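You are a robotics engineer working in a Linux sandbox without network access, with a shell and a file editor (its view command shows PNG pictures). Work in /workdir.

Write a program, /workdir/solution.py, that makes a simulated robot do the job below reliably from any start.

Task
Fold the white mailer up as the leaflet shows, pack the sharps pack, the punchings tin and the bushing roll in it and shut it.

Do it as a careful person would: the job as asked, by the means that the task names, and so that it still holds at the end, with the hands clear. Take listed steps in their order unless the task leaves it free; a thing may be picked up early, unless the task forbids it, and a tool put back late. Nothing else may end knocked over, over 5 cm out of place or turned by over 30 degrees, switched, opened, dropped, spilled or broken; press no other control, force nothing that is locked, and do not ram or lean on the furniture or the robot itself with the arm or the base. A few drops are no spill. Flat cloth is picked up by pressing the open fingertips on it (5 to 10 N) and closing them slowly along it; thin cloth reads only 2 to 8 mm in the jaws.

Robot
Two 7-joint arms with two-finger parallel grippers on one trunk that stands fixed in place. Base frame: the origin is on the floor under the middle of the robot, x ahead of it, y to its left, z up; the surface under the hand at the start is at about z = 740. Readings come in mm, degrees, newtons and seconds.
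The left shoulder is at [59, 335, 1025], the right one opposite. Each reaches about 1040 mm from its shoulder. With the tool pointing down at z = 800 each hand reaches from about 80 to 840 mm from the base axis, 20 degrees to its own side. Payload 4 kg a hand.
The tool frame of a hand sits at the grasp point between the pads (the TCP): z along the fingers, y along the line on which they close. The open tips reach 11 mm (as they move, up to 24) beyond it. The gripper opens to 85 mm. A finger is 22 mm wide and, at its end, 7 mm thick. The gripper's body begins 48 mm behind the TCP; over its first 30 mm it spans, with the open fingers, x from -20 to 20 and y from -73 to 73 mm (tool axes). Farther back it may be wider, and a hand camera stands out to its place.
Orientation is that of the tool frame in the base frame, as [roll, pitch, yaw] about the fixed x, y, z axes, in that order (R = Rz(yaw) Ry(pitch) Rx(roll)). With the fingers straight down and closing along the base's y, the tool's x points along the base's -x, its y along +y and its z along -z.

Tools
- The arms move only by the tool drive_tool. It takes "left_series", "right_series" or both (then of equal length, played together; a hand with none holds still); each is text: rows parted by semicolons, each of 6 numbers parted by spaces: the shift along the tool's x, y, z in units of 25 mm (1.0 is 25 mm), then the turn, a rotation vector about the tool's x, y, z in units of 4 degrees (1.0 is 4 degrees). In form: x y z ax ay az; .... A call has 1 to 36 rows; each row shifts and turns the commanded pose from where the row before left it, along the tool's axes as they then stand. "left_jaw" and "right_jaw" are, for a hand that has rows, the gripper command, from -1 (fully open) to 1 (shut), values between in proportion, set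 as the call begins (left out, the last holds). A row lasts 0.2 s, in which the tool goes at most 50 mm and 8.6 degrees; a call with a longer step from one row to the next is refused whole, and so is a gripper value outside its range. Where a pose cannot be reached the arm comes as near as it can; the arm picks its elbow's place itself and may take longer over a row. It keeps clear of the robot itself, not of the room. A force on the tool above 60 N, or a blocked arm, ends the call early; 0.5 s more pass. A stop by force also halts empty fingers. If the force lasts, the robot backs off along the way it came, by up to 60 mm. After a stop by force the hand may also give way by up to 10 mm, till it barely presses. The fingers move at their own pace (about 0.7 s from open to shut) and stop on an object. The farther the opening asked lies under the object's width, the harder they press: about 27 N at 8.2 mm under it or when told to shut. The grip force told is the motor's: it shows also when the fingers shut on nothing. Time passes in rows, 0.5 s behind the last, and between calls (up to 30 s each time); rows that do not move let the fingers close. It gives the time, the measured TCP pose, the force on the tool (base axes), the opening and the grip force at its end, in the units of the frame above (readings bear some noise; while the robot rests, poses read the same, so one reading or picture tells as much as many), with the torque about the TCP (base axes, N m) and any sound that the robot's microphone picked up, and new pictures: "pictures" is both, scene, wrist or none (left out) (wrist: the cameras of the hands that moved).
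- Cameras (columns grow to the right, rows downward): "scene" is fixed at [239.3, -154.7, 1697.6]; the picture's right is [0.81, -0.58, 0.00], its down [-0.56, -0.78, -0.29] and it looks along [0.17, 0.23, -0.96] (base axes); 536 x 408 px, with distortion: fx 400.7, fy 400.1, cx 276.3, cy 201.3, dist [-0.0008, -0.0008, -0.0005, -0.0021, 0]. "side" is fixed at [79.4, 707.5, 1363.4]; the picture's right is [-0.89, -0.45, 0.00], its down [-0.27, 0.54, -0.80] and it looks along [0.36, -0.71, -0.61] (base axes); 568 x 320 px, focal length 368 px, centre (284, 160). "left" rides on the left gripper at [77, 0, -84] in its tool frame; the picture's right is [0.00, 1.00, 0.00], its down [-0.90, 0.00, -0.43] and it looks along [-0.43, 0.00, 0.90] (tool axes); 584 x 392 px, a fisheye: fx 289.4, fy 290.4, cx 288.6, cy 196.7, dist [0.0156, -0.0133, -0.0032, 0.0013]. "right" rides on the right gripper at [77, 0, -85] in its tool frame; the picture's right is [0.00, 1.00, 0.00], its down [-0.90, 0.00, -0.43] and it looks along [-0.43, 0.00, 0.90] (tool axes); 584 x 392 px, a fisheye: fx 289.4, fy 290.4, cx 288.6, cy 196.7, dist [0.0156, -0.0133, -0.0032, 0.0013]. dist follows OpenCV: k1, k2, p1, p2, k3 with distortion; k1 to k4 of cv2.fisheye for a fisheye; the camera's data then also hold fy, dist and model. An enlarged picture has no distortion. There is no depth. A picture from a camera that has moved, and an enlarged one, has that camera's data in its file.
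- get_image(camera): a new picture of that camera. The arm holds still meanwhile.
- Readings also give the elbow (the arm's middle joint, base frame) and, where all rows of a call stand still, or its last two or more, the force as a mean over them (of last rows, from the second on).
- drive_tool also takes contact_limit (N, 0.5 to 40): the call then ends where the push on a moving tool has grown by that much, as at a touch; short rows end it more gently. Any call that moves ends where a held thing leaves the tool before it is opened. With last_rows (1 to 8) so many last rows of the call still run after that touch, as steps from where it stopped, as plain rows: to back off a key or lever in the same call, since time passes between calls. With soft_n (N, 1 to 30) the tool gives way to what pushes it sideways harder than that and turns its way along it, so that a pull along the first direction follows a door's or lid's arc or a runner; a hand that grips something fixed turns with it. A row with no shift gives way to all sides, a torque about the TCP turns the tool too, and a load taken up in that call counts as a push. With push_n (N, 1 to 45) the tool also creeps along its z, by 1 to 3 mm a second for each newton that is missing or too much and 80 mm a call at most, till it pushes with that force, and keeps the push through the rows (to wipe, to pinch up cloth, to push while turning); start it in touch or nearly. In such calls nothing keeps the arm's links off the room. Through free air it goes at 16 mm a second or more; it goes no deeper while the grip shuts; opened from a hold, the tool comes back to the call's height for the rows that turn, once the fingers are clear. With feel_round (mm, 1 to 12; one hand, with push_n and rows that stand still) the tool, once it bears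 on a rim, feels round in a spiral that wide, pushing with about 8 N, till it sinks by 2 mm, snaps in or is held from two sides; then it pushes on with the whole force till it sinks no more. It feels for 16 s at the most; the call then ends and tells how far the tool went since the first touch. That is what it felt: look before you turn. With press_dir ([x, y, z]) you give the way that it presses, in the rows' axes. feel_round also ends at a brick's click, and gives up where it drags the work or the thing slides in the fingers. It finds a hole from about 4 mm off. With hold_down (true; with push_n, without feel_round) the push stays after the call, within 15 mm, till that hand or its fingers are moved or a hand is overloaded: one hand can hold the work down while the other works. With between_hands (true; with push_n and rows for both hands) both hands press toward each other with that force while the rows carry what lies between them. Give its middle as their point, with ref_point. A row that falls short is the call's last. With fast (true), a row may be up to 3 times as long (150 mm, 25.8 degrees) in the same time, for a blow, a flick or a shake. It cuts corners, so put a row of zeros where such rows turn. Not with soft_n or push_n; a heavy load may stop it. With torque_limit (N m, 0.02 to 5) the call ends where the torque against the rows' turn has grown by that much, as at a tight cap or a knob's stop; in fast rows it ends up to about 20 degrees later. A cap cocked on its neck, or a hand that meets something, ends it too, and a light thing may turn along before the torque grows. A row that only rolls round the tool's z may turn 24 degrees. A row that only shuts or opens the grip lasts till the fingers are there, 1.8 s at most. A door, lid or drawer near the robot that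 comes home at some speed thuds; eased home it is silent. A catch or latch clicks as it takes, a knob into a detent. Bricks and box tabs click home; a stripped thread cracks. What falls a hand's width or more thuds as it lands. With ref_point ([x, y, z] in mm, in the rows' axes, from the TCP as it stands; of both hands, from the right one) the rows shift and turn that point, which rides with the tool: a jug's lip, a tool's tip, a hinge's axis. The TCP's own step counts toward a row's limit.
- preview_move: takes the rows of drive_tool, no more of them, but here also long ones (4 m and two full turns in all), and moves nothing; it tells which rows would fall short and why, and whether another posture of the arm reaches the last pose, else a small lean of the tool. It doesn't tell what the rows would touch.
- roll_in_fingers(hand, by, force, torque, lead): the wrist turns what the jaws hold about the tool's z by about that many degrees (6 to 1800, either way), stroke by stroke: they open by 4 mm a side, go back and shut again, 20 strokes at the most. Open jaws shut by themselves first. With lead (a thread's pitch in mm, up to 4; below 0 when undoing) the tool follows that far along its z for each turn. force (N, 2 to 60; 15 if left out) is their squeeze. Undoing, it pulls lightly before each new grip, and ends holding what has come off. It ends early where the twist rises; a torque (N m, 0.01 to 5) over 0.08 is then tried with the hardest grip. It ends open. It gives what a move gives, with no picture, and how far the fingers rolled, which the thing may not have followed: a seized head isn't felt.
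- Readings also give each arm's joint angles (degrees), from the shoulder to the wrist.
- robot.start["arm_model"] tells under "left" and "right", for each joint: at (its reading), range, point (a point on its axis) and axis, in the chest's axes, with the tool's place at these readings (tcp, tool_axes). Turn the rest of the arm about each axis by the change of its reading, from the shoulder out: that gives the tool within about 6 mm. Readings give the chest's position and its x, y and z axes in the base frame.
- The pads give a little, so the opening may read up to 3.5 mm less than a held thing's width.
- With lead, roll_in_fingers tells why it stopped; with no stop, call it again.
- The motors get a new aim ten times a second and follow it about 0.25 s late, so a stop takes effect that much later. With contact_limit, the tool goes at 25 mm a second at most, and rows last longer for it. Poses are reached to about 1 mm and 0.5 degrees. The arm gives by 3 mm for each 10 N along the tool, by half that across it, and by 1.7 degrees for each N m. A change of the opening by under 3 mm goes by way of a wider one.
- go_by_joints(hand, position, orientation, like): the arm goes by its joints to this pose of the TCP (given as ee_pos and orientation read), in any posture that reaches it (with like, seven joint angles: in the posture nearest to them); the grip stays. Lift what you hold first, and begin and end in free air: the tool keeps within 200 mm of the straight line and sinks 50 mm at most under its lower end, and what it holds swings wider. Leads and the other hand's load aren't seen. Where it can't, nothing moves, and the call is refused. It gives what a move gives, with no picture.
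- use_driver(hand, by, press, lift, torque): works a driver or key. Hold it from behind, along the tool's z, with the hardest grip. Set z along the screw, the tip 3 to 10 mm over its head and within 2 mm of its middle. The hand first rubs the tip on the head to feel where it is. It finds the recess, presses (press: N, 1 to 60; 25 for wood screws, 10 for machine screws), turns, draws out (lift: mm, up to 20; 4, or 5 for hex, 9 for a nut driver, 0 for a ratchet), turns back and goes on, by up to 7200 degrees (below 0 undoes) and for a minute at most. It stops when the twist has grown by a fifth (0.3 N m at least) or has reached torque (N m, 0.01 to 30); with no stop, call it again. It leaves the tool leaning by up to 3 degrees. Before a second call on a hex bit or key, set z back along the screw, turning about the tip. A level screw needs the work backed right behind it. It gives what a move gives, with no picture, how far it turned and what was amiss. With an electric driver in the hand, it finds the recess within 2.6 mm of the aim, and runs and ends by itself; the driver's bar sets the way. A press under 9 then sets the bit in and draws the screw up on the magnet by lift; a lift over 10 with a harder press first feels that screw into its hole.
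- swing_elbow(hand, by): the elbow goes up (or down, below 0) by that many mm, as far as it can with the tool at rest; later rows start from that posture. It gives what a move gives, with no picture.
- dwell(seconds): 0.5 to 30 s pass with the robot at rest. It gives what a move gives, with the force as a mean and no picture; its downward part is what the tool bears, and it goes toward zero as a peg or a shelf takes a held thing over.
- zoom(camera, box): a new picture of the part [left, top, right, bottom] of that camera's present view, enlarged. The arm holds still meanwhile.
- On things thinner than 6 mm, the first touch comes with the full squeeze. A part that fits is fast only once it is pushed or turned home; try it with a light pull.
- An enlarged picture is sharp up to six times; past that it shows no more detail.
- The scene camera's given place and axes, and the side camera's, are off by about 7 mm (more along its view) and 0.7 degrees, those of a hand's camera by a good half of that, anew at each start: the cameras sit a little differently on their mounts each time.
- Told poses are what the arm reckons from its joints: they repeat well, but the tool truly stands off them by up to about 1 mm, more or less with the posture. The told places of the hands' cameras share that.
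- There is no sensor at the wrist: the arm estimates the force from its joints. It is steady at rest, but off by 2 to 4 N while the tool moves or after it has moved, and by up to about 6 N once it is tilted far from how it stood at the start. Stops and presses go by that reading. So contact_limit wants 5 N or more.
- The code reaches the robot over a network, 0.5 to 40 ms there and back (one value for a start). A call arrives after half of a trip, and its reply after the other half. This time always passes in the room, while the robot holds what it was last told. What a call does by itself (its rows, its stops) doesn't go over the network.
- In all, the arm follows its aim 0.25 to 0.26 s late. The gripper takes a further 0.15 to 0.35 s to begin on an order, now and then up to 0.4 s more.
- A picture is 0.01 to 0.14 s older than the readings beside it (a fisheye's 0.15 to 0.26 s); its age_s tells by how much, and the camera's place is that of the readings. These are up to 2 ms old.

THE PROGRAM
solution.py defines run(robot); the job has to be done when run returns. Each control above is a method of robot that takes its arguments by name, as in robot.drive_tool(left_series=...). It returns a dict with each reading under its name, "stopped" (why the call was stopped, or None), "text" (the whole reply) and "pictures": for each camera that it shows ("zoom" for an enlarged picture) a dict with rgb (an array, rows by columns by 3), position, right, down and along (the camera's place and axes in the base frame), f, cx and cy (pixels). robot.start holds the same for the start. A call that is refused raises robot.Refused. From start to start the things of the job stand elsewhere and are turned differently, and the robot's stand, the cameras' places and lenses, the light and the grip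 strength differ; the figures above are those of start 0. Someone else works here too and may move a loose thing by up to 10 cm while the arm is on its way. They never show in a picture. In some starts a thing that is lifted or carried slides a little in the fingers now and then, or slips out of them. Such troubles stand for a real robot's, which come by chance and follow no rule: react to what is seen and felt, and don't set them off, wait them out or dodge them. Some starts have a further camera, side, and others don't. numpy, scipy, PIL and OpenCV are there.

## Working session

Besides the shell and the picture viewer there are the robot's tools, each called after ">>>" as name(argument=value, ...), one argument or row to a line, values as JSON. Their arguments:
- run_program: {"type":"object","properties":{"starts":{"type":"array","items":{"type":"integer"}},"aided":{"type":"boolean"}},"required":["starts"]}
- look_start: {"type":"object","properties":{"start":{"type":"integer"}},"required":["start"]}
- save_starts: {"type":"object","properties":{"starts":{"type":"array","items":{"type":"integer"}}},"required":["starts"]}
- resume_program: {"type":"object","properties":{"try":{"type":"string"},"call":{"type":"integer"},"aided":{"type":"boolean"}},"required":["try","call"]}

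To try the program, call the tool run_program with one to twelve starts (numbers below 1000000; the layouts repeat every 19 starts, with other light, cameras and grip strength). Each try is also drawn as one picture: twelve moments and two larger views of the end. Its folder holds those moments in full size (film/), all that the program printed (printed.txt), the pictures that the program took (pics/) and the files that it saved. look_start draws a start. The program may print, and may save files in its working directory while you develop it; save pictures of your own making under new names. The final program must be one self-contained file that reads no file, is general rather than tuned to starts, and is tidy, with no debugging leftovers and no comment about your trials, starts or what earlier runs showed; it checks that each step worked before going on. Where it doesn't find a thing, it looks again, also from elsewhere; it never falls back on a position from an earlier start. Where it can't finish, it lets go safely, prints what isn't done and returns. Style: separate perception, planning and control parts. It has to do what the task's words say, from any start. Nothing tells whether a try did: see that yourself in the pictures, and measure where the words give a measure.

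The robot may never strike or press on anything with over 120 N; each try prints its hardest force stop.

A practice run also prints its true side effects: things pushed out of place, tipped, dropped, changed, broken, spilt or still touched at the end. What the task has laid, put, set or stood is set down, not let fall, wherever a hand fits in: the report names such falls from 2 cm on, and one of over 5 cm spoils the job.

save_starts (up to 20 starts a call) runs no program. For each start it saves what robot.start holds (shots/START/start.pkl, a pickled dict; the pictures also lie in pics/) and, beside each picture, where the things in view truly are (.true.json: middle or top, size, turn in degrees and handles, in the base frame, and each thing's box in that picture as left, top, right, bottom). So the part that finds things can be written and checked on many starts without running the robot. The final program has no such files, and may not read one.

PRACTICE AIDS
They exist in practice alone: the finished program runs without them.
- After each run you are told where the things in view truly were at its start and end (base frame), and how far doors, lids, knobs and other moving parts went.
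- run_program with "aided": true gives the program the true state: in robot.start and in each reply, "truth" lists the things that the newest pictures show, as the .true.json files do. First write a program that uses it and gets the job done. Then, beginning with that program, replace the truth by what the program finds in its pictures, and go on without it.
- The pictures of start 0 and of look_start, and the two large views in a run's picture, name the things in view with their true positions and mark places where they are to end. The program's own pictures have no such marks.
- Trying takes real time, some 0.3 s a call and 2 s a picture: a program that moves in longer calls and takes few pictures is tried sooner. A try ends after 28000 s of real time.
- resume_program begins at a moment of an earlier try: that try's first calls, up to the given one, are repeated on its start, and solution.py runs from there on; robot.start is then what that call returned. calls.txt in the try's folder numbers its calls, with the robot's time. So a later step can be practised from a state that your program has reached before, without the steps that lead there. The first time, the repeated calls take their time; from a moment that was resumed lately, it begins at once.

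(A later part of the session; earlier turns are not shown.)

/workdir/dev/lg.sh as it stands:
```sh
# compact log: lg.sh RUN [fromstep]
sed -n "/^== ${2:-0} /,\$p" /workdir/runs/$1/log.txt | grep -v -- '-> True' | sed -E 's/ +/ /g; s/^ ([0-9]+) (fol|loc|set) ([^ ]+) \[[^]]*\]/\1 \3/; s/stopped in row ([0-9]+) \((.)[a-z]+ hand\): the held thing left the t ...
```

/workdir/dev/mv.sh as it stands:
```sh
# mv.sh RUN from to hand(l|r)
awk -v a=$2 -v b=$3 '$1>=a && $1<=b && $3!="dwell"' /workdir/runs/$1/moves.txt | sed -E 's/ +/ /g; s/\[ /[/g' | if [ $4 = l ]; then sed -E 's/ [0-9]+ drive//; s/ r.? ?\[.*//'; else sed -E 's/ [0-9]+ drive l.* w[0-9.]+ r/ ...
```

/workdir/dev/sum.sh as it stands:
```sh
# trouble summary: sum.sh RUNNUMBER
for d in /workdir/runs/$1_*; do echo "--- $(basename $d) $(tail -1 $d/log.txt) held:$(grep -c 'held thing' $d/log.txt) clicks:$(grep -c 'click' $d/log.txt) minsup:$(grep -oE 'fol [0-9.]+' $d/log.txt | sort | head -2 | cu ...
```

>>> run_program(
  starts=[6,12,1,3,7,8],
  aided=true,
)

```text
start 6: the program ran to its end; ended at 585 s after 390 calls; force stops 0; side effects: none; picture: runs/045_start6/film.png
truly, at the start (base frame, mm): white mailer middle [445.0, 15.0, 741.0], turned -83.0 degrees; sharps pack middle [455.0, -265.0, 748.0], turned -119.0 degrees; white mailer inside top [449.0, 15.0, 743.0], turned -83.0 degrees; punchings tin middle [337.0, -214.0, 749.0], turned -16.0 degrees; bushing roll middle [562.0, -224.0, 748.0], turned 79.0 degrees; care kit case middle [517.0, -445.0, 754.0], turned -90.0 degrees; white mailer front wall middle [358.0, 5.0, 741.0], turned to 0.0 degrees (shut 90.0, open 0.0); white mailer left front ear middle [346.0, 120.0, 741.0], turned to -0.0 degrees (shut 90.0,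 open 0.0); white mailer left outer wall middle [431.0, 136.0, 741.0], turned to -0.0 degrees (shut 90.0, open 0.0); white mailer right front ear middle [373.0, -111.0, 741.0], turned to -0.0 degrees (shut 90.0, open 0.0); white mailer left wall top middle [428.0, 169.0, 741.0], turned to 0.0 degrees (shut 90.0, open 0.0); white mailer back wall middle [533.0, 25.0, 741.0], turned to -0.0 degrees (shut 90.0, open 0.0); white mailer right outer wall middle [459.0, -107.0, 741.0], turned to -0.0 degrees (shut 90.0, open 0.0); white mailer left inner wall middle [424.0, 200.0, 741.0], turned to 0.0 degrees (shut 90.0, open 0.0); white mailer left back ear middle [518.0, 140.0, 741.0], turned to 0.0 degrees (shut 90.0, open 0.0); white mailer right inner wall middle [467.0, -171.0, 741.0], turned to 0.0 degrees (shut 90.0, open 0.0)
truly, at the end (base frame, mm): white mailer middle [424.0, 51.0, 741.0], turned -91.0 degrees; sharps pack middle [514.0, -211.0, 748.0], turned -120.0 degrees; white mailer inside top [428.0, 51.0, 743.0], turned -91.0 degrees; punchings tin middle [337.0, -214.0, 749.0], turned -16.0 degrees; bushing roll middle [562.0, -224.0, 748.0], turned 79.0 degrees; white mailer left wall top middle [426.0, 141.0, 800.0], turned to 85.8 degrees (shut 90.0, open 0.0); white mailer right wall top middle [423.0, -39.0, 799.0], turned to 91.0 degrees (shut 90.0, open 0.0); white mailer left front ear middle [392.0, 142.0, 770.0], turned to 89.5 degrees (shut 90.0, open 0.0); white mailer left outer wall middle [426.0, 145.0, 771.0], turned to 89.5 degrees (shut 90.0, open 0.0); white mailer right outer wall middle [423.0, -43.0, 771.0], turned to 89.5 degrees (shut 90.0, open 0.0); white mailer right front ear middle [390.0, -39.0, 770.0], turned to 89.5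 degrees (shut 90.0, open 0.0); white mailer left inner wall middle [426.0, 137.0, 771.0], turned to 93.5 degrees (shut 90.0, open 0.0); white mailer right inner wall middle [423.0, -35.0, 771.0], turned to 88.3 degrees (shut 90.0, open 0.0); white mailer right lid wing middle [497.0, -30.0, 861.0], turned to 94.0 degrees (shut 90.0, open 0.0); white mailer right back ear middle [459.0, -40.0, 771.0], turned to 89.5 degrees (shut 90.0, open 0.0); white mailer left lid wing middle [499.0, 130.0, 861.0], turned to 94.4 degrees (shut 90.0, open 0.0)
truly, parts that move: white mailer front wall turns from 90 (shut) to 0 (open) degrees: 0 at the start, 0 to 150.6 on the way, 88.7 at the end; white mailer left front ear turns from 90 (shut) to 0 (open) degrees: -0 at the start, -43.2 to 159.1 on the way, 89.5 at the end; white mailer left outer wall turns from 90 (shut) to 0 (open) degrees: -0 at the start, -0 to 90.7 on the way, 89.5 at the end; white mailer right front ear turns from 90 (shut) to 0 (open) degrees: -0 at the start, -43.2 to 157.9 on the way, 89.5 at the end; white mailer left wall top turns from 90 (shut) to 0 (open) degrees: 0 at the start, -2 to 97.2 on the way, 85.8 at the end; white mailer back wall turns from 90 (shut) to 0 (open) degrees: -0 at the start, -0 to 146.8 on the way, 85 at the end; white mailer right outer wall turns from 90 (shut) to 0 (open) degrees: -0 at the start, -0 to 90.5 on the way, 89.5 at the end; white mailer left inner wall turns from 90 (shut) to 0 (open) degrees: 0 at the start, 0 to 109.2 on the way, 93.5 at the end
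Not done: pack the sharps pack

start 12: the program ran to its end; ended at 965 s after 639 calls; force stops 0; side effects: none; picture: runs/045_start12/film.png
truly, at the start (base frame, mm): white mailer middle [359.0, 120.0, 741.0], turned -109.0 degrees; sharps pack middle [478.0, -191.0, 748.0], turned -65.0 degrees; white mailer inside top [363.0, 119.0, 743.0], turned -109.0 degrees; punchings tin middle [273.0, -175.0, 749.0], turned -165.0 degrees; bushing roll middle [564.0, -161.0, 748.0], turned -14.0 degrees; white mailer right lid wing middle [492.0, -34.0, 741.0], turned to 0.0 degrees (shut 90.0, open 0.0); white mailer left outer wall middle [398.0, 236.0, 741.0], turned to -0.0 degrees (shut 90.0, open 0.0); white mailer left back ear middle [478.0, 202.0, 741.0], turned to 0.0 degrees (shut 90.0, open 0.0); white mailer left wall top middle [409.0, 267.0, 741.0], turned to 0.0 degrees (shut 90.0, open 0.0); white mailer back wall middle [443.0, 92.0, 741.0], turned to -0.0 degrees (shut 90.0, open 0.0); white mailer left inner wall middle [419.0, 297.0, 741.0], turned to 0.0 degrees (shut 90.0, open 0.0); care kit case middle [417.0, -395.0, 754.0], turned -90.0 degrees; white mailer right back ear middle [404.0, -18.0, 741.0], turned to 0.0 degrees (shut 90.0, open 0.0); white mailer left front ear middle [314.0, 258.0, 741.0], turned to -0.0 degrees (shut 90.0, open 0.0); white mailer left lid wing middle [559.0, 161.0, 741.0], turned to 0.0 degrees (shut 90.0, open 0.0); white mailer front wall middle [276.0, 148.0, 741.0], turned to 0.0 degrees (shut 90.0, open 0.0)
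truly, at the end (base frame, mm): white mailer middle [400.0, 63.0, 742.0], turned -94.0 degrees; sharps pack middle [434.0, 58.0, 751.0], turned -95.0 degrees; white mailer inside top [404.0, 63.0, 743.0], turned -94.0 degrees; punchings tin middle [395.0, 106.0, 752.0], turned -124.0 degrees; bushing roll middle [383.0, 39.0, 751.0], turned -13.0 degrees; white mailer right lid wing middle [434.0, -27.0, 857.0], turned to 75.5 degrees (shut 90.0, open 0.0); white mailer right wall top middle [393.0, -27.0, 799.0], turned to 94.9 degrees (shut 90.0, open 0.0); white mailer left wall top middle [406.0, 153.0, 800.0], turned to 87.8 degrees (shut 90.0, open 0.0); white mailer right outer wall middle [393.0, -30.0, 771.0], turned to 89.5 degrees (shut 90.0, open 0.0); white mailer left lid wing middle [445.0, 140.0, 857.0], turned to 95.4 degrees (shut 90.0, open 0.0); white mailer right front ear middle [359.0, -24.0, 771.0], turned to 89.5 degrees (shut 90.0, open 0.0); white mailer left front ear middle [371.0, 155.0, 771.0], turned to 89.5 degrees (shut 90.0, open 0.0); white mailer right inner wall middle [394.0, -24.0, 770.0], turned to 85.2 degrees (shut 90.0, open 0.0); white mailer left outer wall middle [406.0, 156.0, 771.0], turned to 89.5 degrees (shut 90.0, open 0.0); white mailer right back ear middle [428.0, -29.0, 771.0], turned to 89.5 degrees (shut 90.0, open 0.0); white mailer left inner wall middle [406.0, 149.0, 771.0], turned to 91.4 degrees (shut 90.0, open 0.0)
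truly, parts that move: white mailer right lid wing turns from 90 (shut) to 0 (open) degrees: 0 at the start, 0 to 161.3 on the way, 75.5 at the end; white mailer left outer wall turns from 90 (shut) to 0 (open) degrees: -0 at the start, -0 to 90.7 on the way, 89.5 at the end; white mailer left back ear turns from 90 (shut) to 0 (open) degrees: 0 at the start, -12.7 to 157.3 on the way, 89.5 at the end; white mailer left wall top turns from 90 (shut) to 0 (open) degrees: 0 at the start, -0.2 to 98.3 on the way, 87.8 at the end; white mailer back wall turns from 90 (shut) to 0 (open) degrees: -0 at the start, -0 to 147 on the way, 85.8 at the end; white mailer left inner wall turns from 90 (shut) to 0 (open) degrees: 0 at the start, 0 to 109.5 on the way, 91.4 at the end; white mailer right back ear turns from 90 (shut) to 0 (open) degrees: 0 at the start, -28.2 to 156.2 on the way, 89.5 at the end; white mailer left front ear turns from 90 (shut) to 0 (open) degrees: -0 at the start, -40.8 to 160 on the way, 89.5 at the end
Not done: shut the lid

start 1: the program ran to its end; ended at 810 s after 549 calls; force stops 0; side effects: none; picture: runs/045_start1/film.png
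truly, at the start (base frame, mm): white mailer middle [436.0, 151.0, 741.0], turned -84.0 degrees; sharps pack middle [722.0, -103.0, 748.0], turned 150.0 degrees; white mailer inside top [440.0, 151.0, 743.0], turned -84.0 degrees; punchings tin middle [446.0, -136.0, 749.0], turned -146.0 degrees; bushing roll middle [598.0, -12.0, 748.0], turned -139.0 degrees; white mailer left back ear middle [509.0, 275.0, 741.0], turned to 0.0 degrees (shut 90.0, open 0.0); white mailer back wall middle [523.0, 160.0, 741.0], turned to -0.0 degrees (shut 90.0, open 0.0); white mailer left outer wall middle [422.0, 273.0, 741.0], turned to -0.0 degrees (shut 90.0, open 0.0); white mailer left lid wing middle [599.0, 272.0, 741.0], turned to 0.0 degrees (shut 90.0, open 0.0); white mailer left wall top middle [419.0, 305.0, 741.0], turned to 0.0 degrees (shut 90.0, open 0.0); white mailer lid middle [609.0, 170.0, 741.0], turned to -0.0 degrees (shut 90.0, open 0.0); white mailer left inner wall middle [416.0, 336.0, 741.0], turned to 0.0 degrees (shut 90.0, open 0.0); care kit case middle [517.0, -295.0, 754.0], turned -90.0 degrees; white mailer left front ear middle [337.0, 257.0, 741.0], turned to -0.0 degrees (shut 90.0, open 0.0); white mailer front wall middle [348.0, 141.0, 741.0], turned to 0.0 degrees (shut 90.0, open 0.0); white mailer right back ear middle [534.0, 45.0, 741.0], turned to 0.0 degrees (shut 90.0, open 0.0)
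truly, at the end (base frame, mm): white mailer middle [425.0, 175.0, 741.0], turned -89.0 degrees; white mailer inside top [429.0, 175.0, 743.0], turned -89.0 degrees; punchings tin middle [410.0, 218.0, 752.0], turned -116.0 degrees; bushing roll middle [409.0, 152.0, 751.0], turned -134.0 degrees; white mailer right wall top middle [427.0, 85.0, 799.0], turned to 91.9 degrees (shut 90.0, open 0.0); white mailer left wall top middle [424.0, 265.0, 800.0], turned to 89.7 degrees (shut 90.0, open 0.0); white mailer right front ear middle [392.0, 84.0, 771.0], turned to 89.5 degrees (shut 90.0, open 0.0); white mailer right outer wall middle [427.0, 81.0, 771.0], turned to 89.5 degrees (shut 90.0, open 0.0); white mailer left outer wall middle [424.0, 269.0, 771.0], turned to 89.5 degrees (shut 90.0, open 0.0); white mailer left front ear middle [389.0, 265.0, 771.0], turned to 89.5 degrees (shut 90.0, open 0.0); white mailer right inner wall middle [427.0, 89.0, 771.0], turned to 87.4 degrees (shut 90.0, open 0.0); white mailer right lid wing middle [429.0, 94.0, 777.0], turned to 92.6 degrees (shut 90.0, open 0.0); white mailer left inner wall middle [424.0, 261.0, 771.0], turned to 89.6 degrees (shut 90.0, open 0.0); white mailer left lid wing middle [427.0, 255.0, 778.0], turned to 95.6 degrees (shut 90.0, open 0.0); white mailer left back ear middle [458.0, 266.0, 770.0], turned to 89.5 degrees (shut 90.0, open 0.0); white mailer right back ear middle [461.0, 85.0, 770.0], turned to 89.5 degrees (shut 90.0, open 0.0)
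truly, parts that move: white mailer left back ear turns from 90 (shut) to 0 (open) degrees: 0 at the start, -13.3 to 155.2 on the way, 89.5 at the end; white mailer back wall turns from 90 (shut) to 0 (open) degrees: -0 at the start, -0 to 147.4 on the way, 87.7 at the end; white mailer left outer wall turns from 90 (shut) to 0 (open) degrees: -0 at the start, -0 to 90.6 on the way, 89.5 at the end; white mailer left lid wing turns from 90 (shut) to 0 (open) degrees: 0 at the start, 0 to 164.1 on the way, 95.6 at the end; white mailer left wall top turns from 90 (shut) to 0 (open) degrees: 0 at the start, -1.2 to 99.2 on the way, 89.7 at the end; white mailer lid turns from 90 (shut) to 0 (open) degrees: -0 at the start, -53.2 to 93 on the way, 93 at the end; white mailer left inner wall turns from 90 (shut) to 0 (open) degrees: 0 at the start, 0 to 109.7 on the way, 89.6 at the end; white mailer left front ear turns from 90 (shut) to 0 (open) degrees: -0 at the start, -31.2 to 160.5 on the way, 89.5 at the end

start 3: the program ran to its end; ended at 819 s after 549 calls; force stops 0; side effects: none; picture: runs/045_start3/film.png
truly, at the start (base frame, mm): white mailer middle [359.0, 158.0, 741.0], turned -96.0 degrees; sharps pack middle [562.0, -73.0, 748.0], turned -122.0 degrees; white mailer inside top [363.0, 158.0, 743.0], turned -96.0 degrees; punchings tin middle [422.0, -135.0, 749.0], turned 168.0 degrees; bushing roll middle [316.0, -161.0, 748.0], turned -175.0 degrees; white mailer left lid wing middle [545.0, 241.0, 741.0], turned to 0.0 degrees (shut 90.0, open 0.0); white mailer left back ear middle [458.0, 264.0, 741.0], turned to 0.0 degrees (shut 90.0, open 0.0); white mailer back wall middle [446.0, 149.0, 741.0], turned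 to -0.0 degrees (shut 90.0, open 0.0); white mailer lid middle [532.0, 139.0, 741.0], turned to -0.0 degrees (shut 90.0, open 0.0); care kit case middle [417.0, -345.0, 754.0], turned -90.0 degrees; white mailer left outer wall middle [372.0, 280.0, 741.0], turned to -0.0 degrees (shut 90.0, open 0.0); white mailer tuck flap middle [614.0, 129.0, 741.0], turned to -0.0 degrees (shut 90.0, open 0.0); white mailer left wall top middle [376.0, 312.0, 741.0], turned to 0.0 degrees (shut 90.0, open 0.0); white mailer left inner wall middle [380.0, 344.0, 741.0], turned to 0.0 degrees (shut 90.0, open 0.0); white mailer right lid wing middle [522.0, 36.0, 741.0], turned to 0.0 degrees (shut 90.0, open 0.0); white mailer right back ear middle [432.0, 33.0, 741.0], turned to 0.0 degrees (shut 90.0, open 0.0)
truly, at the end (base frame, mm): white mailer middle [379.0, 158.0, 741.0], turned -91.0 degrees; sharps pack middle [411.0, 155.0, 751.0], turned -90.0 degrees; white mailer inside top [383.0, 158.0, 743.0], turned -91.0 degrees; punchings tin middle [362.0, 201.0, 752.0], turned -157.0 degrees; bushing roll middle [363.0, 136.0, 751.0], turned -170.0 degrees; white mailer right wall top middle [378.0, 68.0, 800.0], turned to 87.2 degrees (shut 90.0, open 0.0); white mailer left wall top middle [381.0, 248.0, 800.0], turned to 89.0 degrees (shut 90.0, open 0.0); white mailer right outer wall middle [378.0, 65.0, 771.0], turned to 89.5 degrees (shut 90.0, open 0.0); white mailer right front ear middle [344.0, 69.0, 770.0], turned to 89.5 degrees (shut 90.0, open 0.0); white mailer left front ear middle [346.0, 249.0, 770.0], turned to 89.6 degrees (shut 90.0, open 0.0); white mailer left outer wall middle [381.0, 252.0, 771.0], turned to 89.5 degrees (shut 90.0, open 0.0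); white mailer right inner wall middle [378.0, 72.0, 771.0], turned to 92.1 degrees (shut 90.0, open 0.0); white mailer right lid wing middle [377.0, 77.0, 778.0], turned to 93.3 degrees (shut 90.0, open 0.0); white mailer left inner wall middle [381.0, 245.0, 771.0], turned to 90.3 degrees (shut 90.0, open 0.0); white mailer left lid wing middle [380.0, 239.0, 778.0], turned to 94.2 degrees (shut 90.0, open 0.0); white mailer right back ear middle [410.0, 68.0, 769.0], turned to 89.5 degrees (shut 90.0, open 0.0)
truly, parts that move: white mailer left lid wing turns from 90 (shut) to 0 (open) degrees: 0 at the start, 0 to 161.7 on the way, 94.2 at the end; white mailer left back ear turns from 90 (shut) to 0 (open) degrees: 0 at the start, -17.2 to 155.8 on the way, 89.5 at the end; white mailer back wall turns from 90 (shut) to 0 (open) degrees: -0 at the start, -0 to 149.2 on the way, 91.3 at the end; white mailer lid turns from 90 (shut) to 0 (open) degrees: -0 at the start, -55.2 to 89.1 on the way, 89.1 at the end; white mailer left outer wall turns from 90 (shut) to 0 (open) degrees: -0 at the start, -0 to 90.5 on the way, 89.5 at the end; white mailer tuck flap turns from 90 (shut) to 0 (open) degrees: -0 at the start, -0 to 93.1 on the way, 90.4 at the end; white mailer left wall top turns from 90 (shut) to 0 (open) degrees: 0 at the start, 0 to 99 on the way, 89 at the end; white mailer left inner wall turns from 90 (shut) to 0 (open) degrees: 0 at the start, 0 to 110.4 on the way, 90.3 at the end

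start 7: the program ran to its end; ended at 1037 s after 694 calls; force stops 0; side effects: none; picture: runs/045_start7/film.png
truly, at the start (base frame, mm): white mailer middle [369.0, 135.0, 741.0], turned -77.0 degrees; sharps pack middle [586.0, -89.0, 748.0], turned -29.0 degrees; white mailer inside top [373.0, 136.0, 743.0], turned -77.0 degrees; punchings tin middle [427.0, -193.0, 749.0], turned -104.0 degrees; bushing roll middle [313.0, -104.0, 748.0], turned -114.0 degrees; white mailer lid middle [538.0, 176.0, 741.0], turned to -0.0 degrees (shut 90.0, open 0.0); care kit case middle [467.0, -345.0, 754.0], turned -90.0 degrees; white mailer right inner wall middle [412.0, -46.0, 741.0], turned to 0.0 degrees (shut 90.0, open 0.0); white mailer left lid wing middle [516.0, 277.0, 741.0], turned to 0.0 degrees (shut 90.0, open 0.0); white mailer back wall middle [455.0, 156.0, 741.0], turned to -0.0 degrees (shut 90.0, open 0.0); white mailer left back ear middle [426.0, 268.0, 741.0], turned to 0.0 degrees (shut 90.0, open 0.0); white mailer tuck flap middle [619.0, 195.0, 741.0], turned to -0.0 degrees (shut 90.0, open 0.0); white mailer right wall top middle [405.0, -15.0, 741.0], turned to 0.0 degrees (shut 90.0, open 0.0); white mailer right lid wing middle [564.0, 76.0, 741.0], turned to 0.0 degrees (shut 90.0, open 0.0); white mailer right back ear middle [480.0, 43.0, 741.0], turned to 0.0 degrees (shut 90.0, open 0.0); white mailer left outer wall middle [340.0, 255.0, 741.0], turned to -0.0 degrees (shut 90.0, open 0.0)
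truly, at the end (base frame, mm): white mailer middle [502.0, 141.0, 741.0], turned -34.0 degrees; sharps pack middle [524.0, 171.0, 751.0], turned -32.0 degrees; white mailer inside top [504.0, 144.0, 743.0], turned -34.0 degrees; punchings tin middle [450.0, 164.0, 752.0], turned -2.0 degrees; bushing roll middle [521.0, 123.0, 751.0], turned -45.0 degrees; white mailer left lid wing middle [451.0, 210.0, 851.0], turned to 93.8 degrees (shut 90.0, open 0.0); white mailer left back ear middle [447.0, 221.0, 772.0], turned to 89.5 degrees (shut 90.0, open 0.0); white mailer left wall top middle [427.0, 191.0, 800.0], turned to 89.4 degrees (shut 90.0, open 0.0); white mailer left outer wall middle [424.0, 193.0, 771.0], turned to 89.5 degrees (shut 90.0, open 0.0); white mailer lid middle [530.0, 183.0, 855.0], turned to 19.6 degrees (shut 90.0, open 0.0); white mailer left inner wall middle [430.0, 189.0, 771.0], turned to 89.8 degrees (shut 90.0, open 0.0); white mailer front wall middle [469.0, 90.0, 770.0], turned to 86.6 degrees (shut 90.0, open 0.0); white mailer right front ear middle [558.0, 62.0, 771.0], turned to 89.5 degrees (shut 90.0, open 0.0); scrap tray middle [477.0, 498.0, 754.0], turned -90.0 degrees; white mailer back wall middle [536.0, 192.0, 771.0], turned to 84.5 degrees (shut 90.0, open 0.0); white mailer left front ear middle [408.0, 162.0, 771.0], turned to 89.5 degrees (shut 90.0, open 0.0)
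truly, parts that move: white mailer lid turns from 90 (shut) to 0 (open) degrees: -0 at the start, -56.8 to 86.6 on the way, 19.6 at the end; white mailer right inner wall turns from 90 (shut) to 0 (open) degrees: 0 at the start, 0 to 109.6 on the way, 88.3 at the end; white mailer left lid wing turns from 90 (shut) to 0 (open) degrees: 0 at the start, -0.2 to 161.6 on the way, 93.8 at the end; white mailer back wall turns from 90 (shut) to 0 (open) degrees: -0 at the start, -0 to 150.4 on the way, 84.5 at the end; white mailer left back ear turns from 90 (shut) to 0 (open) degrees: 0 at the start, -19.9 to 157.2 on the way, 89.5 at the end; white mailer tuck flap turns from 90 (shut) to 0 (open) degrees: -0 at the start, -0 to 89 on the way, 50.4 at the end; white mailer right wall top turns from 90 (shut) to 0 (open) degrees: 0 at the start, -1.4 to 98.4 on the way, 90.9 at the end; white mailer right lid wing turns from 90 (shut) to 0 (open) degrees: 0 at the start, 0 to 162.3 on the way, 93.1 at the end
Not done: shut the lid

start 8: the program ran to its end; ended at 801 s after 540 calls; force stops 0; side effects: none; picture: runs/045_start8/film.png
truly, at the start (base frame, mm): white mailer middle [360.0, 107.0, 741.0], turned -103.0 degrees; sharps pack middle [584.0, -197.0, 748.0], turned 155.0 degrees; white mailer inside top [364.0, 106.0, 743.0], turned -103.0 degrees; punchings tin middle [461.0, -174.0, 749.0], turned 123.0 degrees; bushing roll middle [331.0, -191.0, 748.0], turned 127.0 degrees; white mailer left lid wing middle [555.0, 168.0, 741.0], turned to 0.0 degrees (shut 90.0, open 0.0); white mailer lid middle [530.0, 67.0, 741.0], turned to -0.0 degrees (shut 90.0, open 0.0); white mailer left back ear middle [471.0, 200.0,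 741.0], turned to 0.0 degrees (shut 90.0, open 0.0); white mailer back wall middle [446.0, 87.0, 741.0], turned to -0.0 degrees (shut 90.0, open 0.0); white mailer tuck flap middle [611.0, 49.0, 741.0], turned to -0.0 degrees (shut 90.0, open 0.0); white mailer right lid wing middle [508.0, -33.0, 741.0], turned to 0.0 degrees (shut 90.0, open 0.0); white mailer left outer wall middle [388.0, 226.0, 741.0], turned to -0.0 degrees (shut 90.0, open 0.0); care kit case middle [467.0, -395.0, 754.0], turned -90.0 degrees; white mailer left wall top middle [396.0, 258.0, 741.0], turned to 0.0 degrees (shut 90.0, open 0.0); white mailer right back ear middle [419.0, -26.0, 741.0], turned to 0.0 degrees (shut 90.0, open 0.0); white mailer left inner wall middle [403.0, 289.0, 741.0], turned to 0.0 degrees (shut 90.0, open 0.0)
truly, at the end (base frame, mm): white mailer middle [402.0, 102.0, 741.0], turned -89.0 degrees; sharps pack middle [433.0, 105.0, 751.0], turned 91.0 degrees; white mailer inside top [406.0, 102.0, 743.0], turned -89.0 degrees; punchings tin middle [385.0, 146.0, 752.0], turned 128.0 degrees; bushing roll middle [385.0, 79.0, 751.0], turned 133.0 degrees; white mailer right wall top middle [403.0, 12.0, 799.0], turned to 92.2 degrees (shut 90.0, open 0.0); white mailer left wall top middle [401.0, 192.0, 800.0], turned to 88.2 degrees (shut 90.0, open 0.0); white mailer right front ear middle [368.0, 11.0, 771.0], turned to 89.5 degrees (shut 90.0, open 0.0); white mailer right outer wall middle [403.0, 8.0, 771.0], turned to 89.5 degrees (shut 90.0, open 0.0); white mailer left outer wall middle [401.0, 195.0, 771.0], turned to 89.5 degrees (shut 90.0, open 0.0); white mailer left front ear middle [366.0, 192.0, 771.0], turned to 89.5 degrees (shut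 90.0, open 0.0); white mailer right inner wall middle [403.0, 16.0, 771.0], turned to 87.1 degrees (shut 90.0, open 0.0); white mailer right lid wing middle [402.0, 22.0, 777.0], turned to 95.6 degrees (shut 90.0, open 0.0); white mailer left inner wall middle [401.0, 188.0, 771.0], turned to 91.1 degrees (shut 90.0, open 0.0); white mailer left lid wing middle [400.0, 182.0, 777.0], turned to 94.0 degrees (shut 90.0, open 0.0); white mailer right back ear middle [435.0, 12.0, 769.0], turned to 89.5 degrees (shut 90.0, open 0.0)
truly, parts that move: white mailer left lid wing turns from 90 (shut) to 0 (open) degrees: 0 at the start, 0 to 161.7 on the way, 94 at the end; white mailer lid turns from 90 (shut) to 0 (open) degrees: -0 at the start, -57.3 to 90.2 on the way, 90.2 at the end; white mailer left back ear turns from 90 (shut) to 0 (open) degrees: 0 at the start, -21.7 to 159.4 on the way, 89.5 at the end; white mailer back wall turns from 90 (shut) to 0 (open) degrees: -0 at the start, -0 to 150.9 on the way, 91.3 at the end; white mailer tuck flap turns from 90 (shut) to 0 (open) degrees: -0 at the start, -0 to 99.8 on the way, 89.3 at the end; white mailer right lid wing turns from 90 (shut) to 0 (open) degrees: 0 at the start, -0.5 to 163.9 on the way, 95.6 at the end; white mailer left outer wall turns from 90 (shut) to 0 (open) degrees: -0 at the start, -0 to 90.8 on the way, 89.5 at the end; white mailer left wall top turns from 90 (shut) to 0 (open) degrees: 0 at the start, -1.4 to 98.9 on the way, 88.2 at the end
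```

```bash
cd /workdir; sh dev/sum.sh 045; sh dev/lg.sh 045_start6 13; sh dev/lg.sh 045_start12 16;  sh dev/lg.sh 045_start7 16
```

```text
--- 045_start1    -> True n 549 t810 cpu2 held:11 clicks:2 minsup:0.65 0.67 
 426 find_on_desk punchings tin None score 0.04 e [446.0, -136.0, 749.0] 0
--- 045_start12    -> False n 639 t965 cpu11 held:7 clicks:2 minsup:0.08 0.45 
 343 find_on_desk sharps pack None score 0.13 e [478.0, -191.0, 748.0] 0
 419 find_near punchings tin None score 0.03 e [345.0, -242.0, 749.0] 0
 424 find_on_desk punchings tin None score 0.20 e [345.0, -242.0, 749.0] 0
 535 !! stopped in row 13 (right hand): the force on the tool changed by as much as was asked; the commanded pose now lies on the row's line, as far along as the tool got
PRINT Could not shut the lid: it jammed
 571 !! stopped in row 12 (right hand): the force on the tool changed by as much as was asked; the commanded pose now lies on the row's line, as far along as the tool got
PRINT Could not shut the lid: it jammed
 602 !! stopped in row 13 (right hand): the force on the tool changed by as much as was asked; the commanded pose now lies on the row's line, as far along as the tool got
PRINT Could not shut the lid: it jammed
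 633 !! stopped in row 13 (right hand): the force on the tool changed by as much as was asked; the commanded pose now lies on the row's line, as far along as the tool got
PRINT Could not shut the lid: it jammed
--- 045_start3    -> True n 549 t819 cpu2 held:8 clicks:2 minsup:0.61 0.64 
 404 find_on_desk punchings tin None score 0.05 e [422.0, -135.0, 749.0] 0
 415 find_near punchings tin None score 0.14 e [467.0, -184.0, 749.0] 0
PRINT Could not pack the punchings tin: it did not slide aside
 493 find_on_desk bushing roll None score 0.00 e [316.0, -161.0, 748.0] 0
--- 045_start6    -> False n 390 t585 cpu7 held:3 clicks:2 minsup:0.54 0.64 
 341 find_on_desk sharps pack None score 0.05 e [455.0, -265.0, 748.0] 0
 352 find_near sharps pack None score 0.68 e [514.0, -211.0, 748.0] 0
PRINT Could not pack the sharps pack: the fingers have no room round it
PRINT Could not pack the sharps pack: the fingers have no room round it
PRINT Could not pack the sharps pack: the fingers have no room round it
PRINT Could not pack the sharps pack: the fingers have no room round it
--- 045_start7    -> False n 694 t1037 cpu14 held:14 clicks:2 minsup:0.10 0.18 
 351 find_near sharps pack None score 0.71 e [537.0, -43.0, 748.0] 0
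 420 find_on_desk punchings tin None score 0.05 e [427.0, -193.0, 749.0] 0
PRINT Could not pack the punchings tin: it did not slide aside
 533 find_on_desk bushing roll None score 0.28 e [313.0, -104.0, 748.0] 0
PRINT Could not shut the lid: it did not stay down
PRINT Could not shut the lid: it did not stay down
 664 !! right hand out of reach, approached as far as the arm can: row 8 (row 8: joint 4 at its end (1 is at the shoulder); short by 25.0 mm and 4.0 degrees)
PRINT Could not shut the lid: an arm could not go on (approached as far as the arm can: row 8 (row 8: joint 4 at its end (1 is at the shoulder); short by 25.0 mm and 4.0 
 688 !! right hand out of reach, approached as far as the arm can: row 8 (row 8: joint 4 at its end (1 is at the shoulder); short by 5.0 mm and 0.0 degrees)
PRINT Could not shut the lid: an arm could not go on (approached as far as the arm can: row 8 (row 8: joint 4 at its end (1 is at the shoulder); short by 5.0 mm and 0.0 d
--- 045_start8    -> True n 540 t801 cpu2 held:9 clicks:2 minsup:0.48 0.52 
 417 find_on_desk punchings tin None score 0.07 e [461.0, -174.0, 749.0] 0
== 13 pack the sharps pack
337 0.64/293 e [0.2 0.1 -0.2] LBe=95(90)
 341 find_on_desk sharps pack None score 0.05 e [455.0, -265.0, 748.0] 0
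 346 find_on_desk sharps pack (([455., -265.]), 60) score 0.56 e [0. 0.] 0
 349 find_near sharps pack (([455., -266.]), 62) score 0.82 e [0. -1.] 0
 352 find_near sharps pack None score 0.68 e [514.0, -211.0, 748.0] 0
 357 find_on_desk sharps pack (([515., -210.]), 60) score 0.73 e [1. 1.] 0
PRINT Could not pack the sharps pack: the fingers have no room round it
366 0.65/293 e [0.4 -0.1 -0.2]
 370 find_on_desk sharps pack (([515., -210.]), 60) score 0.34 e [1. 1.] 0
PRINT Could not pack the sharps pack: the fingers have no room round it
375 0.66/299 e [0.4 -0.1 -0.1]
 379 find_on_desk sharps pack (([515., -210.]), 60) score 0.34 e [1. 1.] 0
PRINT Could not pack the sharps pack: the fingers have no room round it
384 0.65/295 e [0.5 -0. -0.2]
 388 find_on_desk sharps pack (([515., -210.]), 60) score 0.34 e [1. 1.] 0
PRINT Could not pack the sharps pack: the fingers have no room round it
 -> False n 390 t585 cpu7
== 16 shut the lid
525 0.75/379 e [0.9 0.2 0. ] tuck=42(48) Rt=88(92)
533 0.83/338 e [0.8 0.3 0.1] Rt=88(92)
 535 !! stopped in row 13 (right hand): the force on the tool changed by as much as was asked; the commanded pose now lies on the row's line, as far along as the tool got
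PRINT Could not shut the lid: it jammed
 537 !! held r5
547 0.08/46 e [-26.3 28.4 -6.2] Rt=88(94) Ri=91(85)
551 0.60/582 e [1.1 0.7 -0.2] Rt=88(94) Ri=91(85)
551 0.60/570 e [1.4 0.7 -0.2] Rt=88(94) Ri=91(85)
559 0.64/298 e [1.4 1.1 -0.4] lid=-26(-2) Rt=88(94)
563 0.83/727 e [1.6 0.9 -0.4] B=89(85) lid=-7(-2) Rt=88(94)
569 0.80/319 e [-0.1 0.2 0.2] lid=-15(-13) Rt=88(94)
 571 !! stopped in row 12 (right hand): the force on the tool changed by as much as was asked; the commanded pose now lies on the row's line, as far along as the tool got
PRINT Could not shut the lid: it jammed
581 0.56/266 e [0.1 0.2 0. ] lid=-17(6) tuck=39(49) Rt=88(95)
590 0.68/267 e [0.1 0.3 -0. ] B=91(86) lid=-17(6) Rt=88(94) Rw=84(76)
594 0.88/705 e [0.9 0.1 -0.1] lid=4(6) tuck=49 Rt=88(94) Rw=76(76)
600 0.84/330 e [0.1 0.5 0.2] B=87(85) lid=-13(-11) Rt=88(94)
 602 !! stopped in row 13 (right hand): the force on the tool changed by as much as was asked; the commanded pose now lies on the row's line, as far along as the tool got
PRINT Could not shut the lid: it jammed
612 0.52/248 e [0.6 0.1 -0.1] lid=-15(7) Rt=88(95)
621 0.63/249 e [1. 1.4 -0.1] lid=-17(7) Rt=88(94)
625 0.87/689 e [1.8 1. -0.2] lid=5(7) Rt=88(94)
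631 0.80/315 e [0.8 0.5 0.2] lid=-13(-11) Rt=88(94)
 633 !! stopped in row 13 (right hand): the force on the tool changed by as much as was asked; the commanded pose now lies on the row's line, as far along as the tool got
PRINT Could not shut the lid: it jammed
 -> False n 639 t965 cpu11
== 16 shut the lid
568 0.74/354 e [-0.4 0.5 -0.7] tuck=45(50) LFe=94(90) RFe=94(90)
577 0.74/227 e [-0.5 0.2 -0.5] RFe=94(90)
 580 !! held r3
 586 !! held l3
591 0.66/329 e [-0.1 -1. -0.3] B=91 lid=51 LFe=94(90) RFe=94(90)
PRINT Could not shut the lid: it did not stay down
599 0.69/366 e [0.1 -0.1 -0.4] tuck=48(40) LFe=94(90) RFe=94(90)
607 0.72/259 e [-0.8 -0.3 0.4] tuck=48(40)
611 0.79/591 e [-0.6 0.8 0.4] tuck=48(40)
 612 !! held l24
618 0.18/53 e [-20.7 3.6 -16.3] B=95(84) lid=-8(-6) LFe=94(90) RFe=94(90)
622 0.68/633 e [-0.5 0. -0.4] B=91(84) lid=-20(-6) LFe=94(90) RFe=94(90)
622 0.83/763 e [-0.5 0. -0.4] B=93(84) lid=-20(-6) LFe=94(90) RFe=94(90)
633 0.63/341 e [0.4 -0.1 -0.4] lid=50 LFe=94(90) RFe=94(90)
PRINT Could not shut the lid: it did not stay down
639 0.67/393 e [0.5 0.6 -0.9] tuck=48(40) LFe=94(90) RFe=94(90)
648 0.70/288 e [0.5 0.7 -0.8] tuck=48(40) LFe=94(90)
652 0.74/574 e [0.3 0.6 -0.7] tuck=48(40) LFe=94(90)
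 653 !! held l22
659 0.10/30 e [-61.5 -0.7 -35.6] B=90(84) lid=33(42) tuck=48(40) LFe=94(90) RFe=94(90)
663 0.59/554 e [-0.6 1.3 -0. ] B=92(84) lid=-20(42) tuck=48(40) LFe=94(90) RFe=94(90)
663 0.71/695 e [-0.4 1.1 -0.2] B=87(84) lid=22(42) tuck=48(40) LFe=94(90) RFe=94(90)
 664 !! right hand out of reach, approached as far as the arm can: row 8 (row 8: joint 4 at its end (1 is at the shoulder); short by 25.0 mm and 4.0 degrees)
PRINT Could not shut the lid: an arm could not go on (approached as far as the arm can: row 8 (row 8: joint 4 at its end (1 is at the shoulder); short by 25.0 mm and 4.0 
674 0.59/412 e [-0.7 0.8 -0.2] lid=26(42) tuck=48(40) LFe=94(90) RFe=94(90)
681 0.69/331 e [-0.6 0.7 -0.2] B=90(84) lid=27(42) tuck=48(40) RFe=94(90)
685 0.73/668 e [-0.6 0.8 -0.2] lid=40(42) tuck=48(40) RFe=94(90)
 686 !! held l23
 688 !! right hand out of reach, approached as far as the arm can: row 8 (row 8: joint 4 at its end (1 is at the shoulder); short by 5.0 mm and 0.0 degrees)
PRINT Could not shut the lid: an arm could not go on (approached as far as the arm can: row 8 (row 8: joint 4 at its end (1 is at the shoulder); short by 5.0 mm and 0.0 d
 -> False n 694 t1037 cpu14
```

```bash
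cd /workdir; sh dev/mv.sh 045_start12 520 545 r; sh dev/mv.sh 045_start12 520 545 l; grep -E "Rw=|Lw=" runs/045_start12/log.txt | sed -E 's/ +/ /g' | cut -c1-150 | head; echo; sh dev/mv.sh 045_start7 570 590 r;  sh dev/mv.sh 045_start7 570 590 l; ls runs/045_start12/pics | tail -60 | head -20
```

```text
522 r [191.6 -24.4 110.4] F[-1.8 -0.8 -4.4] w50.5
526 r [192.8 -24.6 110.4] F[-1.2 -1.9 -4.1] w50.5
527 r [192.8 -24.5 110.4] F[-0.9 -1.6 -3.7] w50.5
528 r [192.9 -24.8 110.5] F[-1.3 -0.9 -3.8] w50.5
529 r [192.9 -24.9 110.5] F[-1.6 -0.8 -3.8] w50.5
530 r [192.9 -24.9 110.5] F[-1.6 -0.8 -3.7] w50.5
534 r* [-10.5 170. 176.6] F[-2. -4.6 -2.1] w58.3
535 r* [-11. -10. 137.4] F[-1.8 0.8 4.1] w60.5
536 r* [-11. -10. 137.4] F[-1.9 0.6 4.3] w60.5
537 r* [-12.8 9.3 156.3] F[-2.2 0.9 -0.5] w72.1
538 r* [-13.5 31.5 175.7] F[-1.4 -0.6 -1. ] w57.5
539 r* [192.1 -25.6 108.7] F[-1.1 -1. -2.4] w57.5
540 r* [190.4 -25.3 109. ] F[-0.5 -1.2 -2.2] w57.5
541 r [190.4 -25.2 109. ] F[-0.4 -1. -2.1] w57.5
542 r [190.2 -25. 108.9] F[-1.2 0.2 -2.4] w57.5
543 r [190.3 -25. 108.9] F[-1.4 0.1 -2.1] w57.5
544 r [190.3 -25. 108.9] F[-2. -0.4 -2.8] w57.5
522 l* [-98. -0.1 136.3] F[0.3 -1.6 -1.5] w70.5
526 l* [-97.1 0.2 121.5] F[0.9 -2. -1.3] w70.5
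527 l* [-97.3 -0. 56.3] F[0.6 -1.3 -1.6] w70.5
528 l* [-95.9 0.4 49.9] F[-1.2 -2.6 20.7] w72.1
529 l* [-95.4 0.6 49.4] F[-1.4 -2.9 26.7] w72.9
530 l* [-95.3 0.2 49.3] F[-3.8 -2.4 28.6] w73.2
534 l [-95.1 0.4 49.3] F[-3.3 -5.4 27.8] w73.2
535 l [-95.5 0.4 51.1] F[-1.5 -3.1 4.7] w69.9
536 l [-95.4 0.5 51.1] F[-1.3 -2.6 4.9] w69.9
537 l [-95.4 0.4 51.3] F[-1.4 -1.8 0.1] w69.7
538 l* [-95.5 0.5 51.4] F[-0.8 -1.1 -0.5] w69.7
539 l [-95.5 0.2 50.7] F[-1.3 -0.7 -1. ] w69.7
540 l [-95.5 0.3 50.8] F[-1.6 -1.6 -0.9] w69.7
541 l* [-95.6 0.2 50.8] F[-1.8 -1.7 -0.9] w69.7
542 l* [-189.3 -37.4 109.3] F[-0.9 -2.9 -0.9] w69.7
543 l* [-188.1 -37.1 109.4] F[-1.7 -2.3 -1.7] w69.7
544 l* [-95.3 0.3 135.9] F[-0. -2.4 0. ] w69.7
 89 fol 0.82/240 [382.2 105. -90.6] e [ 2.2 -1. 0.4] Rw=40(38)
 113 fol 0.94/415 [380.4 105.1 -90.7] e [0.4 0.1 0.3] B=82(81) lid=-30(-30) LBe=-12(-13) RBe=-13 Rw=13
 296 fol 0.79/196 [381. 108.7 -90.9] e [1. 1.7 0.1] Rt=88(93) Ri=91(87) Rw=94
 325 fol 0.75/186 [380.9 104.9 -90.8] e [ 0.9 -2.1 0.2] Rt=88(93) Ri=91(87) Lw=96
 370 fol 0.54/247 [381.3 103.7 -92.1] e [ 0.3 -0.3 -0.1] Rt=88(93) Ri=91(87) Rw=75(75)
 590 fol 0.68/267 [410.1 70.3 -89. ] e [ 0.1 0.3 -0. ] B=91(86) lid=-17(6) Rt=88(94) Rw=84(76)
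 594 fol 0.88/705 [410.9 70.1 -89.1] e [ 0.9 0.1 -0.1] lid=4(6) tuck=49 Rt=88(94) Rw=76(76)

570 r [191.5 -29.6 111. ] F[-0.8 0.5 -1.9] w50.8
571 r [191.7 -29.8 111.1] F[-0.7 0.6 -1.7] w50.8
572 r [191.6 -29.8 111.1] F[-1. 0.7 -1.7] w50.8
573 r [191.6 -29.9 111.1] F[-0.9 0.7 -1.6] w50.8
574 r [191.6 -29.8 111.1] F[-0.7 0.2 -1.6] w50.8
578 r* [-12.1 166. 176.3] F[0.7 0.4 0.7] w58.9
579 r* [-13.2 -22.9 85.6] F[0.9 1.1 10.8] w59.2
580 r* [-11.3 -31.2 79.1] F[0.7 0.6 0.4] w73.5
581 r* [-12.7 -39. 78. ] F[-1.4 2. 2.3] w56.1
582 r* [-12.9 -42.6 63.3] F[2.2 3.6 9.3] w59.5
584 r* [118.3 -43.1 190.4] F[0.3 -1.7 -1.1] w58.3
585 r* [189.7 -27.1 110.2] F[-0.7 2. 0.5] w58.3
586 r [189.5 -26.7 110. ] F[-0.6 1.3 -0.4] w58.3
587 r* [190.5 -29.1 109.8] F[-0.2 2.7 -1.1] w58.3
588 r [190.4 -29. 109.8] F[0.7 -0.4 -1.3] w58.3
570 l* [-96.7 0. 56.2] F[-0.9 -0.4 -1.7] w70.1
571 l* [-96.1 0.9 50.3] F[-0.6 -2.7 21.9] w71.6
572 l* [-95.3 1. 49.8] F[-5.7 -3. 26.9] w73.2
573 l* [-95.2 0.2 49.4] F[-3.9 -2.4 29.7] w73.5
574 l* [-95. -0.6 49.5] F[-4.6 -2.6 28.3] w73.5
578 l [-95.2 -0.2 49.6] F[-3.1 -1.5 26.5] w73.2
579 l [-95. -0.3 49.5] F[-3.1 -1.6 26.7] w73.2
580 l [-95.2 0.2 51.6] F[-0.3 -1.2 4. ] w69.1
581 l* [-95.4 -1.7 48.9] F[-4.9 -2.6 30.8] w76.0
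582 l [-96. -1.8 49.8] F[-6.4 -2.3 33.3] w73.2
584 l [-95.7 -1.7 49.8] F[-6.3 -2.7 33.5] w73.2
585 l [-95.6 -1.7 49.8] F[-6.4 -2.8 33.2] w73.2
586 l* [-96.9 -0. 53.6] F[-0.2 -0.9 -2.7] w73.2
587 l* [-96.9 -0.5 56.5] F[-0.8 -1.1 -2.8] w70.1
588 l* [-189.9 -32.1 109.7] F[-1.1 -1.9 -3.8] w70.1
590_left.json
590_left.png
591_right.json
591_right.png
593_scene.json
593_scene.png
594_left.json
594_left.png
595_right.json
595_right.png
602_left.json
602_left.png
603_right.json
603_right.png
605_scene.json
605_scene.png
606_left.json
606_left.png
607_right.json
607_right.png
```

View /workdir/runs/045_start12/film.png

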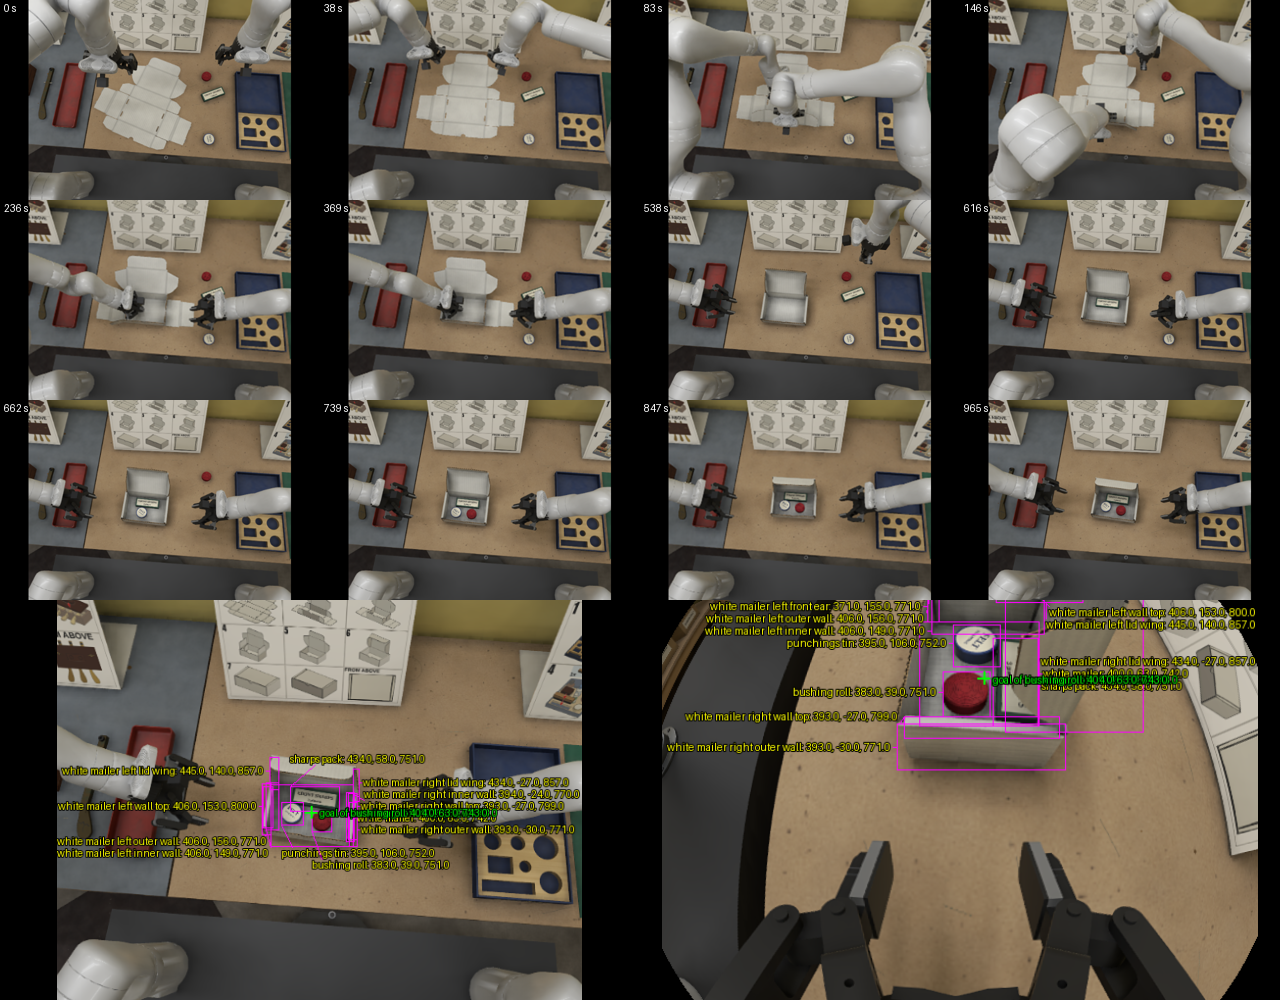

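```bash
cd /workdir; sh dev/mv.sh 045_start12 352 372 r; sh dev/lg.sh 045_start12 12 | head -24; for s in 1 3 7 8; do grep -E "Rw=|Lw=" runs/045_start$s/log.txt | sed -E 's/ +/ /g; s/fol.*e \[[^]]*\]//' | cut -c1-150 | tail -n +3; done
```

```text
352 r* [295.4 103.7 43.5] F[0.1 2.1 -0.9] w62.1
355 r* [296. 103. 2.8] F[0.4 1.3 1.1] w62.1
356 r* [296.1 102.9 3. ] F[0.6 0.6 1.7] w38.1
357 r* [191.1 -30. 29.1] F[-0.6 2.9 -0.2] w38.1
358 r* [190.3 -30.5 73. ] F[-0.6 -1. -0.1] w38.1
362 r* [0.8 2.1 73.4] F[0.2 -0.2 -0.2] w38.1
363 r* [1. 2.5 12.8] F[-1.1 2.3 -1.6] w38.1
364 r* [0.5 2.5 6.1] F[-0.8 2.3 1. ] w38.1
365 r* [0.7 2.2 5.3] F[-0.4 2.6 -0.5] w44.0
366 r* [1.5 3.4 68.4] F[-1.2 1. 0. ] w44.0
367 r* [191.2 -27.2 109.7] F[-0.9 -1.4 -2. ] w44.0
== 12 fold the tuck flap
336 0.56/251 e [0.1 -0.4 0. ] tuck=49 Rt=88(93) Ri=91(87)
== 13 pack the sharps pack
339 0.56/251 e [0. -0.2 -0.1] Rt=88(93) Ri=91(87)
 343 find_on_desk sharps pack None score 0.13 e [478.0, -191.0, 748.0] 0
 348 find_on_desk sharps pack (([477.5, -190. ]), 115) score 0.61 e [-0.5 1. ] 0
 351 find_near sharps pack (([478.5, -190. ]), 114) score 0.85 e [0.5 1. ] 0
 354 find_near sharps pack (([478.5, -190. ]), 114) score 0.83 e [0.5 1. ] 0
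361 0.50/182 e [-1.1 0.9 0.1] Rt=88(93) Ri=91(87)
370 0.54/247 e [0.3 -0.3 -0.1] Rt=88(93) Ri=91(87) Rw=75(75)
 374 find_near sharps pack (([382.3, 102.7]), 88) score 0.76 e [0.3 -0.3] 0
378 0.71/361 e [0.7 0.7 0.1] tuck=45 Rt=88(93) Ri=91(87)
387 0.77/314 e [0.4 0.7 0.1] Rt=88(93)
 391 find_near sharps pack (([382.4, 102.7]), 88) score 0.62 e [0.4 -0.3] 0
 396 !! held l3
402 0.50/232 e [0.6 -0.9 -0.2] Rt=88(93) Ri=91(87)
 406 find_near sharps pack (([412.6, 101.1]), 88) score 0.77 e [0.6 0.1] 0
== 14 pack the punchings tin
409 0.57/265 e [0.4 -0.8 -0.1] Rt=88(93) Ri=91(87)
 413 find_on_desk punchings tin (([272.5, -172.5]), 0) score 0.62 e [-0.5 2.5] 0
 416 find_near punchings tin (([272.5, -173.5]), 0) score 0.70 e [-0.5 1.5] 0
 419 find_near punchings tin None score 0.03 e [345.0, -242.0, 749.0] 0
 424 find_on_desk punchings tin None score 0.20 e [345.0, -242.0, 749.0] 0
 429 find_on_desk punchings tin (([347.5, -237.5]), 0) score 0.58 e [2.5 4.5] 0
 261  Ro=17(17) Rw=9
 314  Rt=88(92) Rw=94
 344  RBe=94(90) Rt=88(92) Lw=97
 290  Rw=95
 320  Lw=94
 241  LFe=94(90) Ro=19(18) Rw=9
 297  lid=-27 LFe=94(90) Rw=95
 327  LFe=94(90) RFe=94(90) Lw=95
 112  B=84(83) lid=-32(-32) LBe=-21(-22) RBe=-22 Rw=13
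 303  B=88(87) Rt=88(93) Ri=91(87) Rw=96
 333  Rt=88(93) Ri=91(87) Lw=95
```

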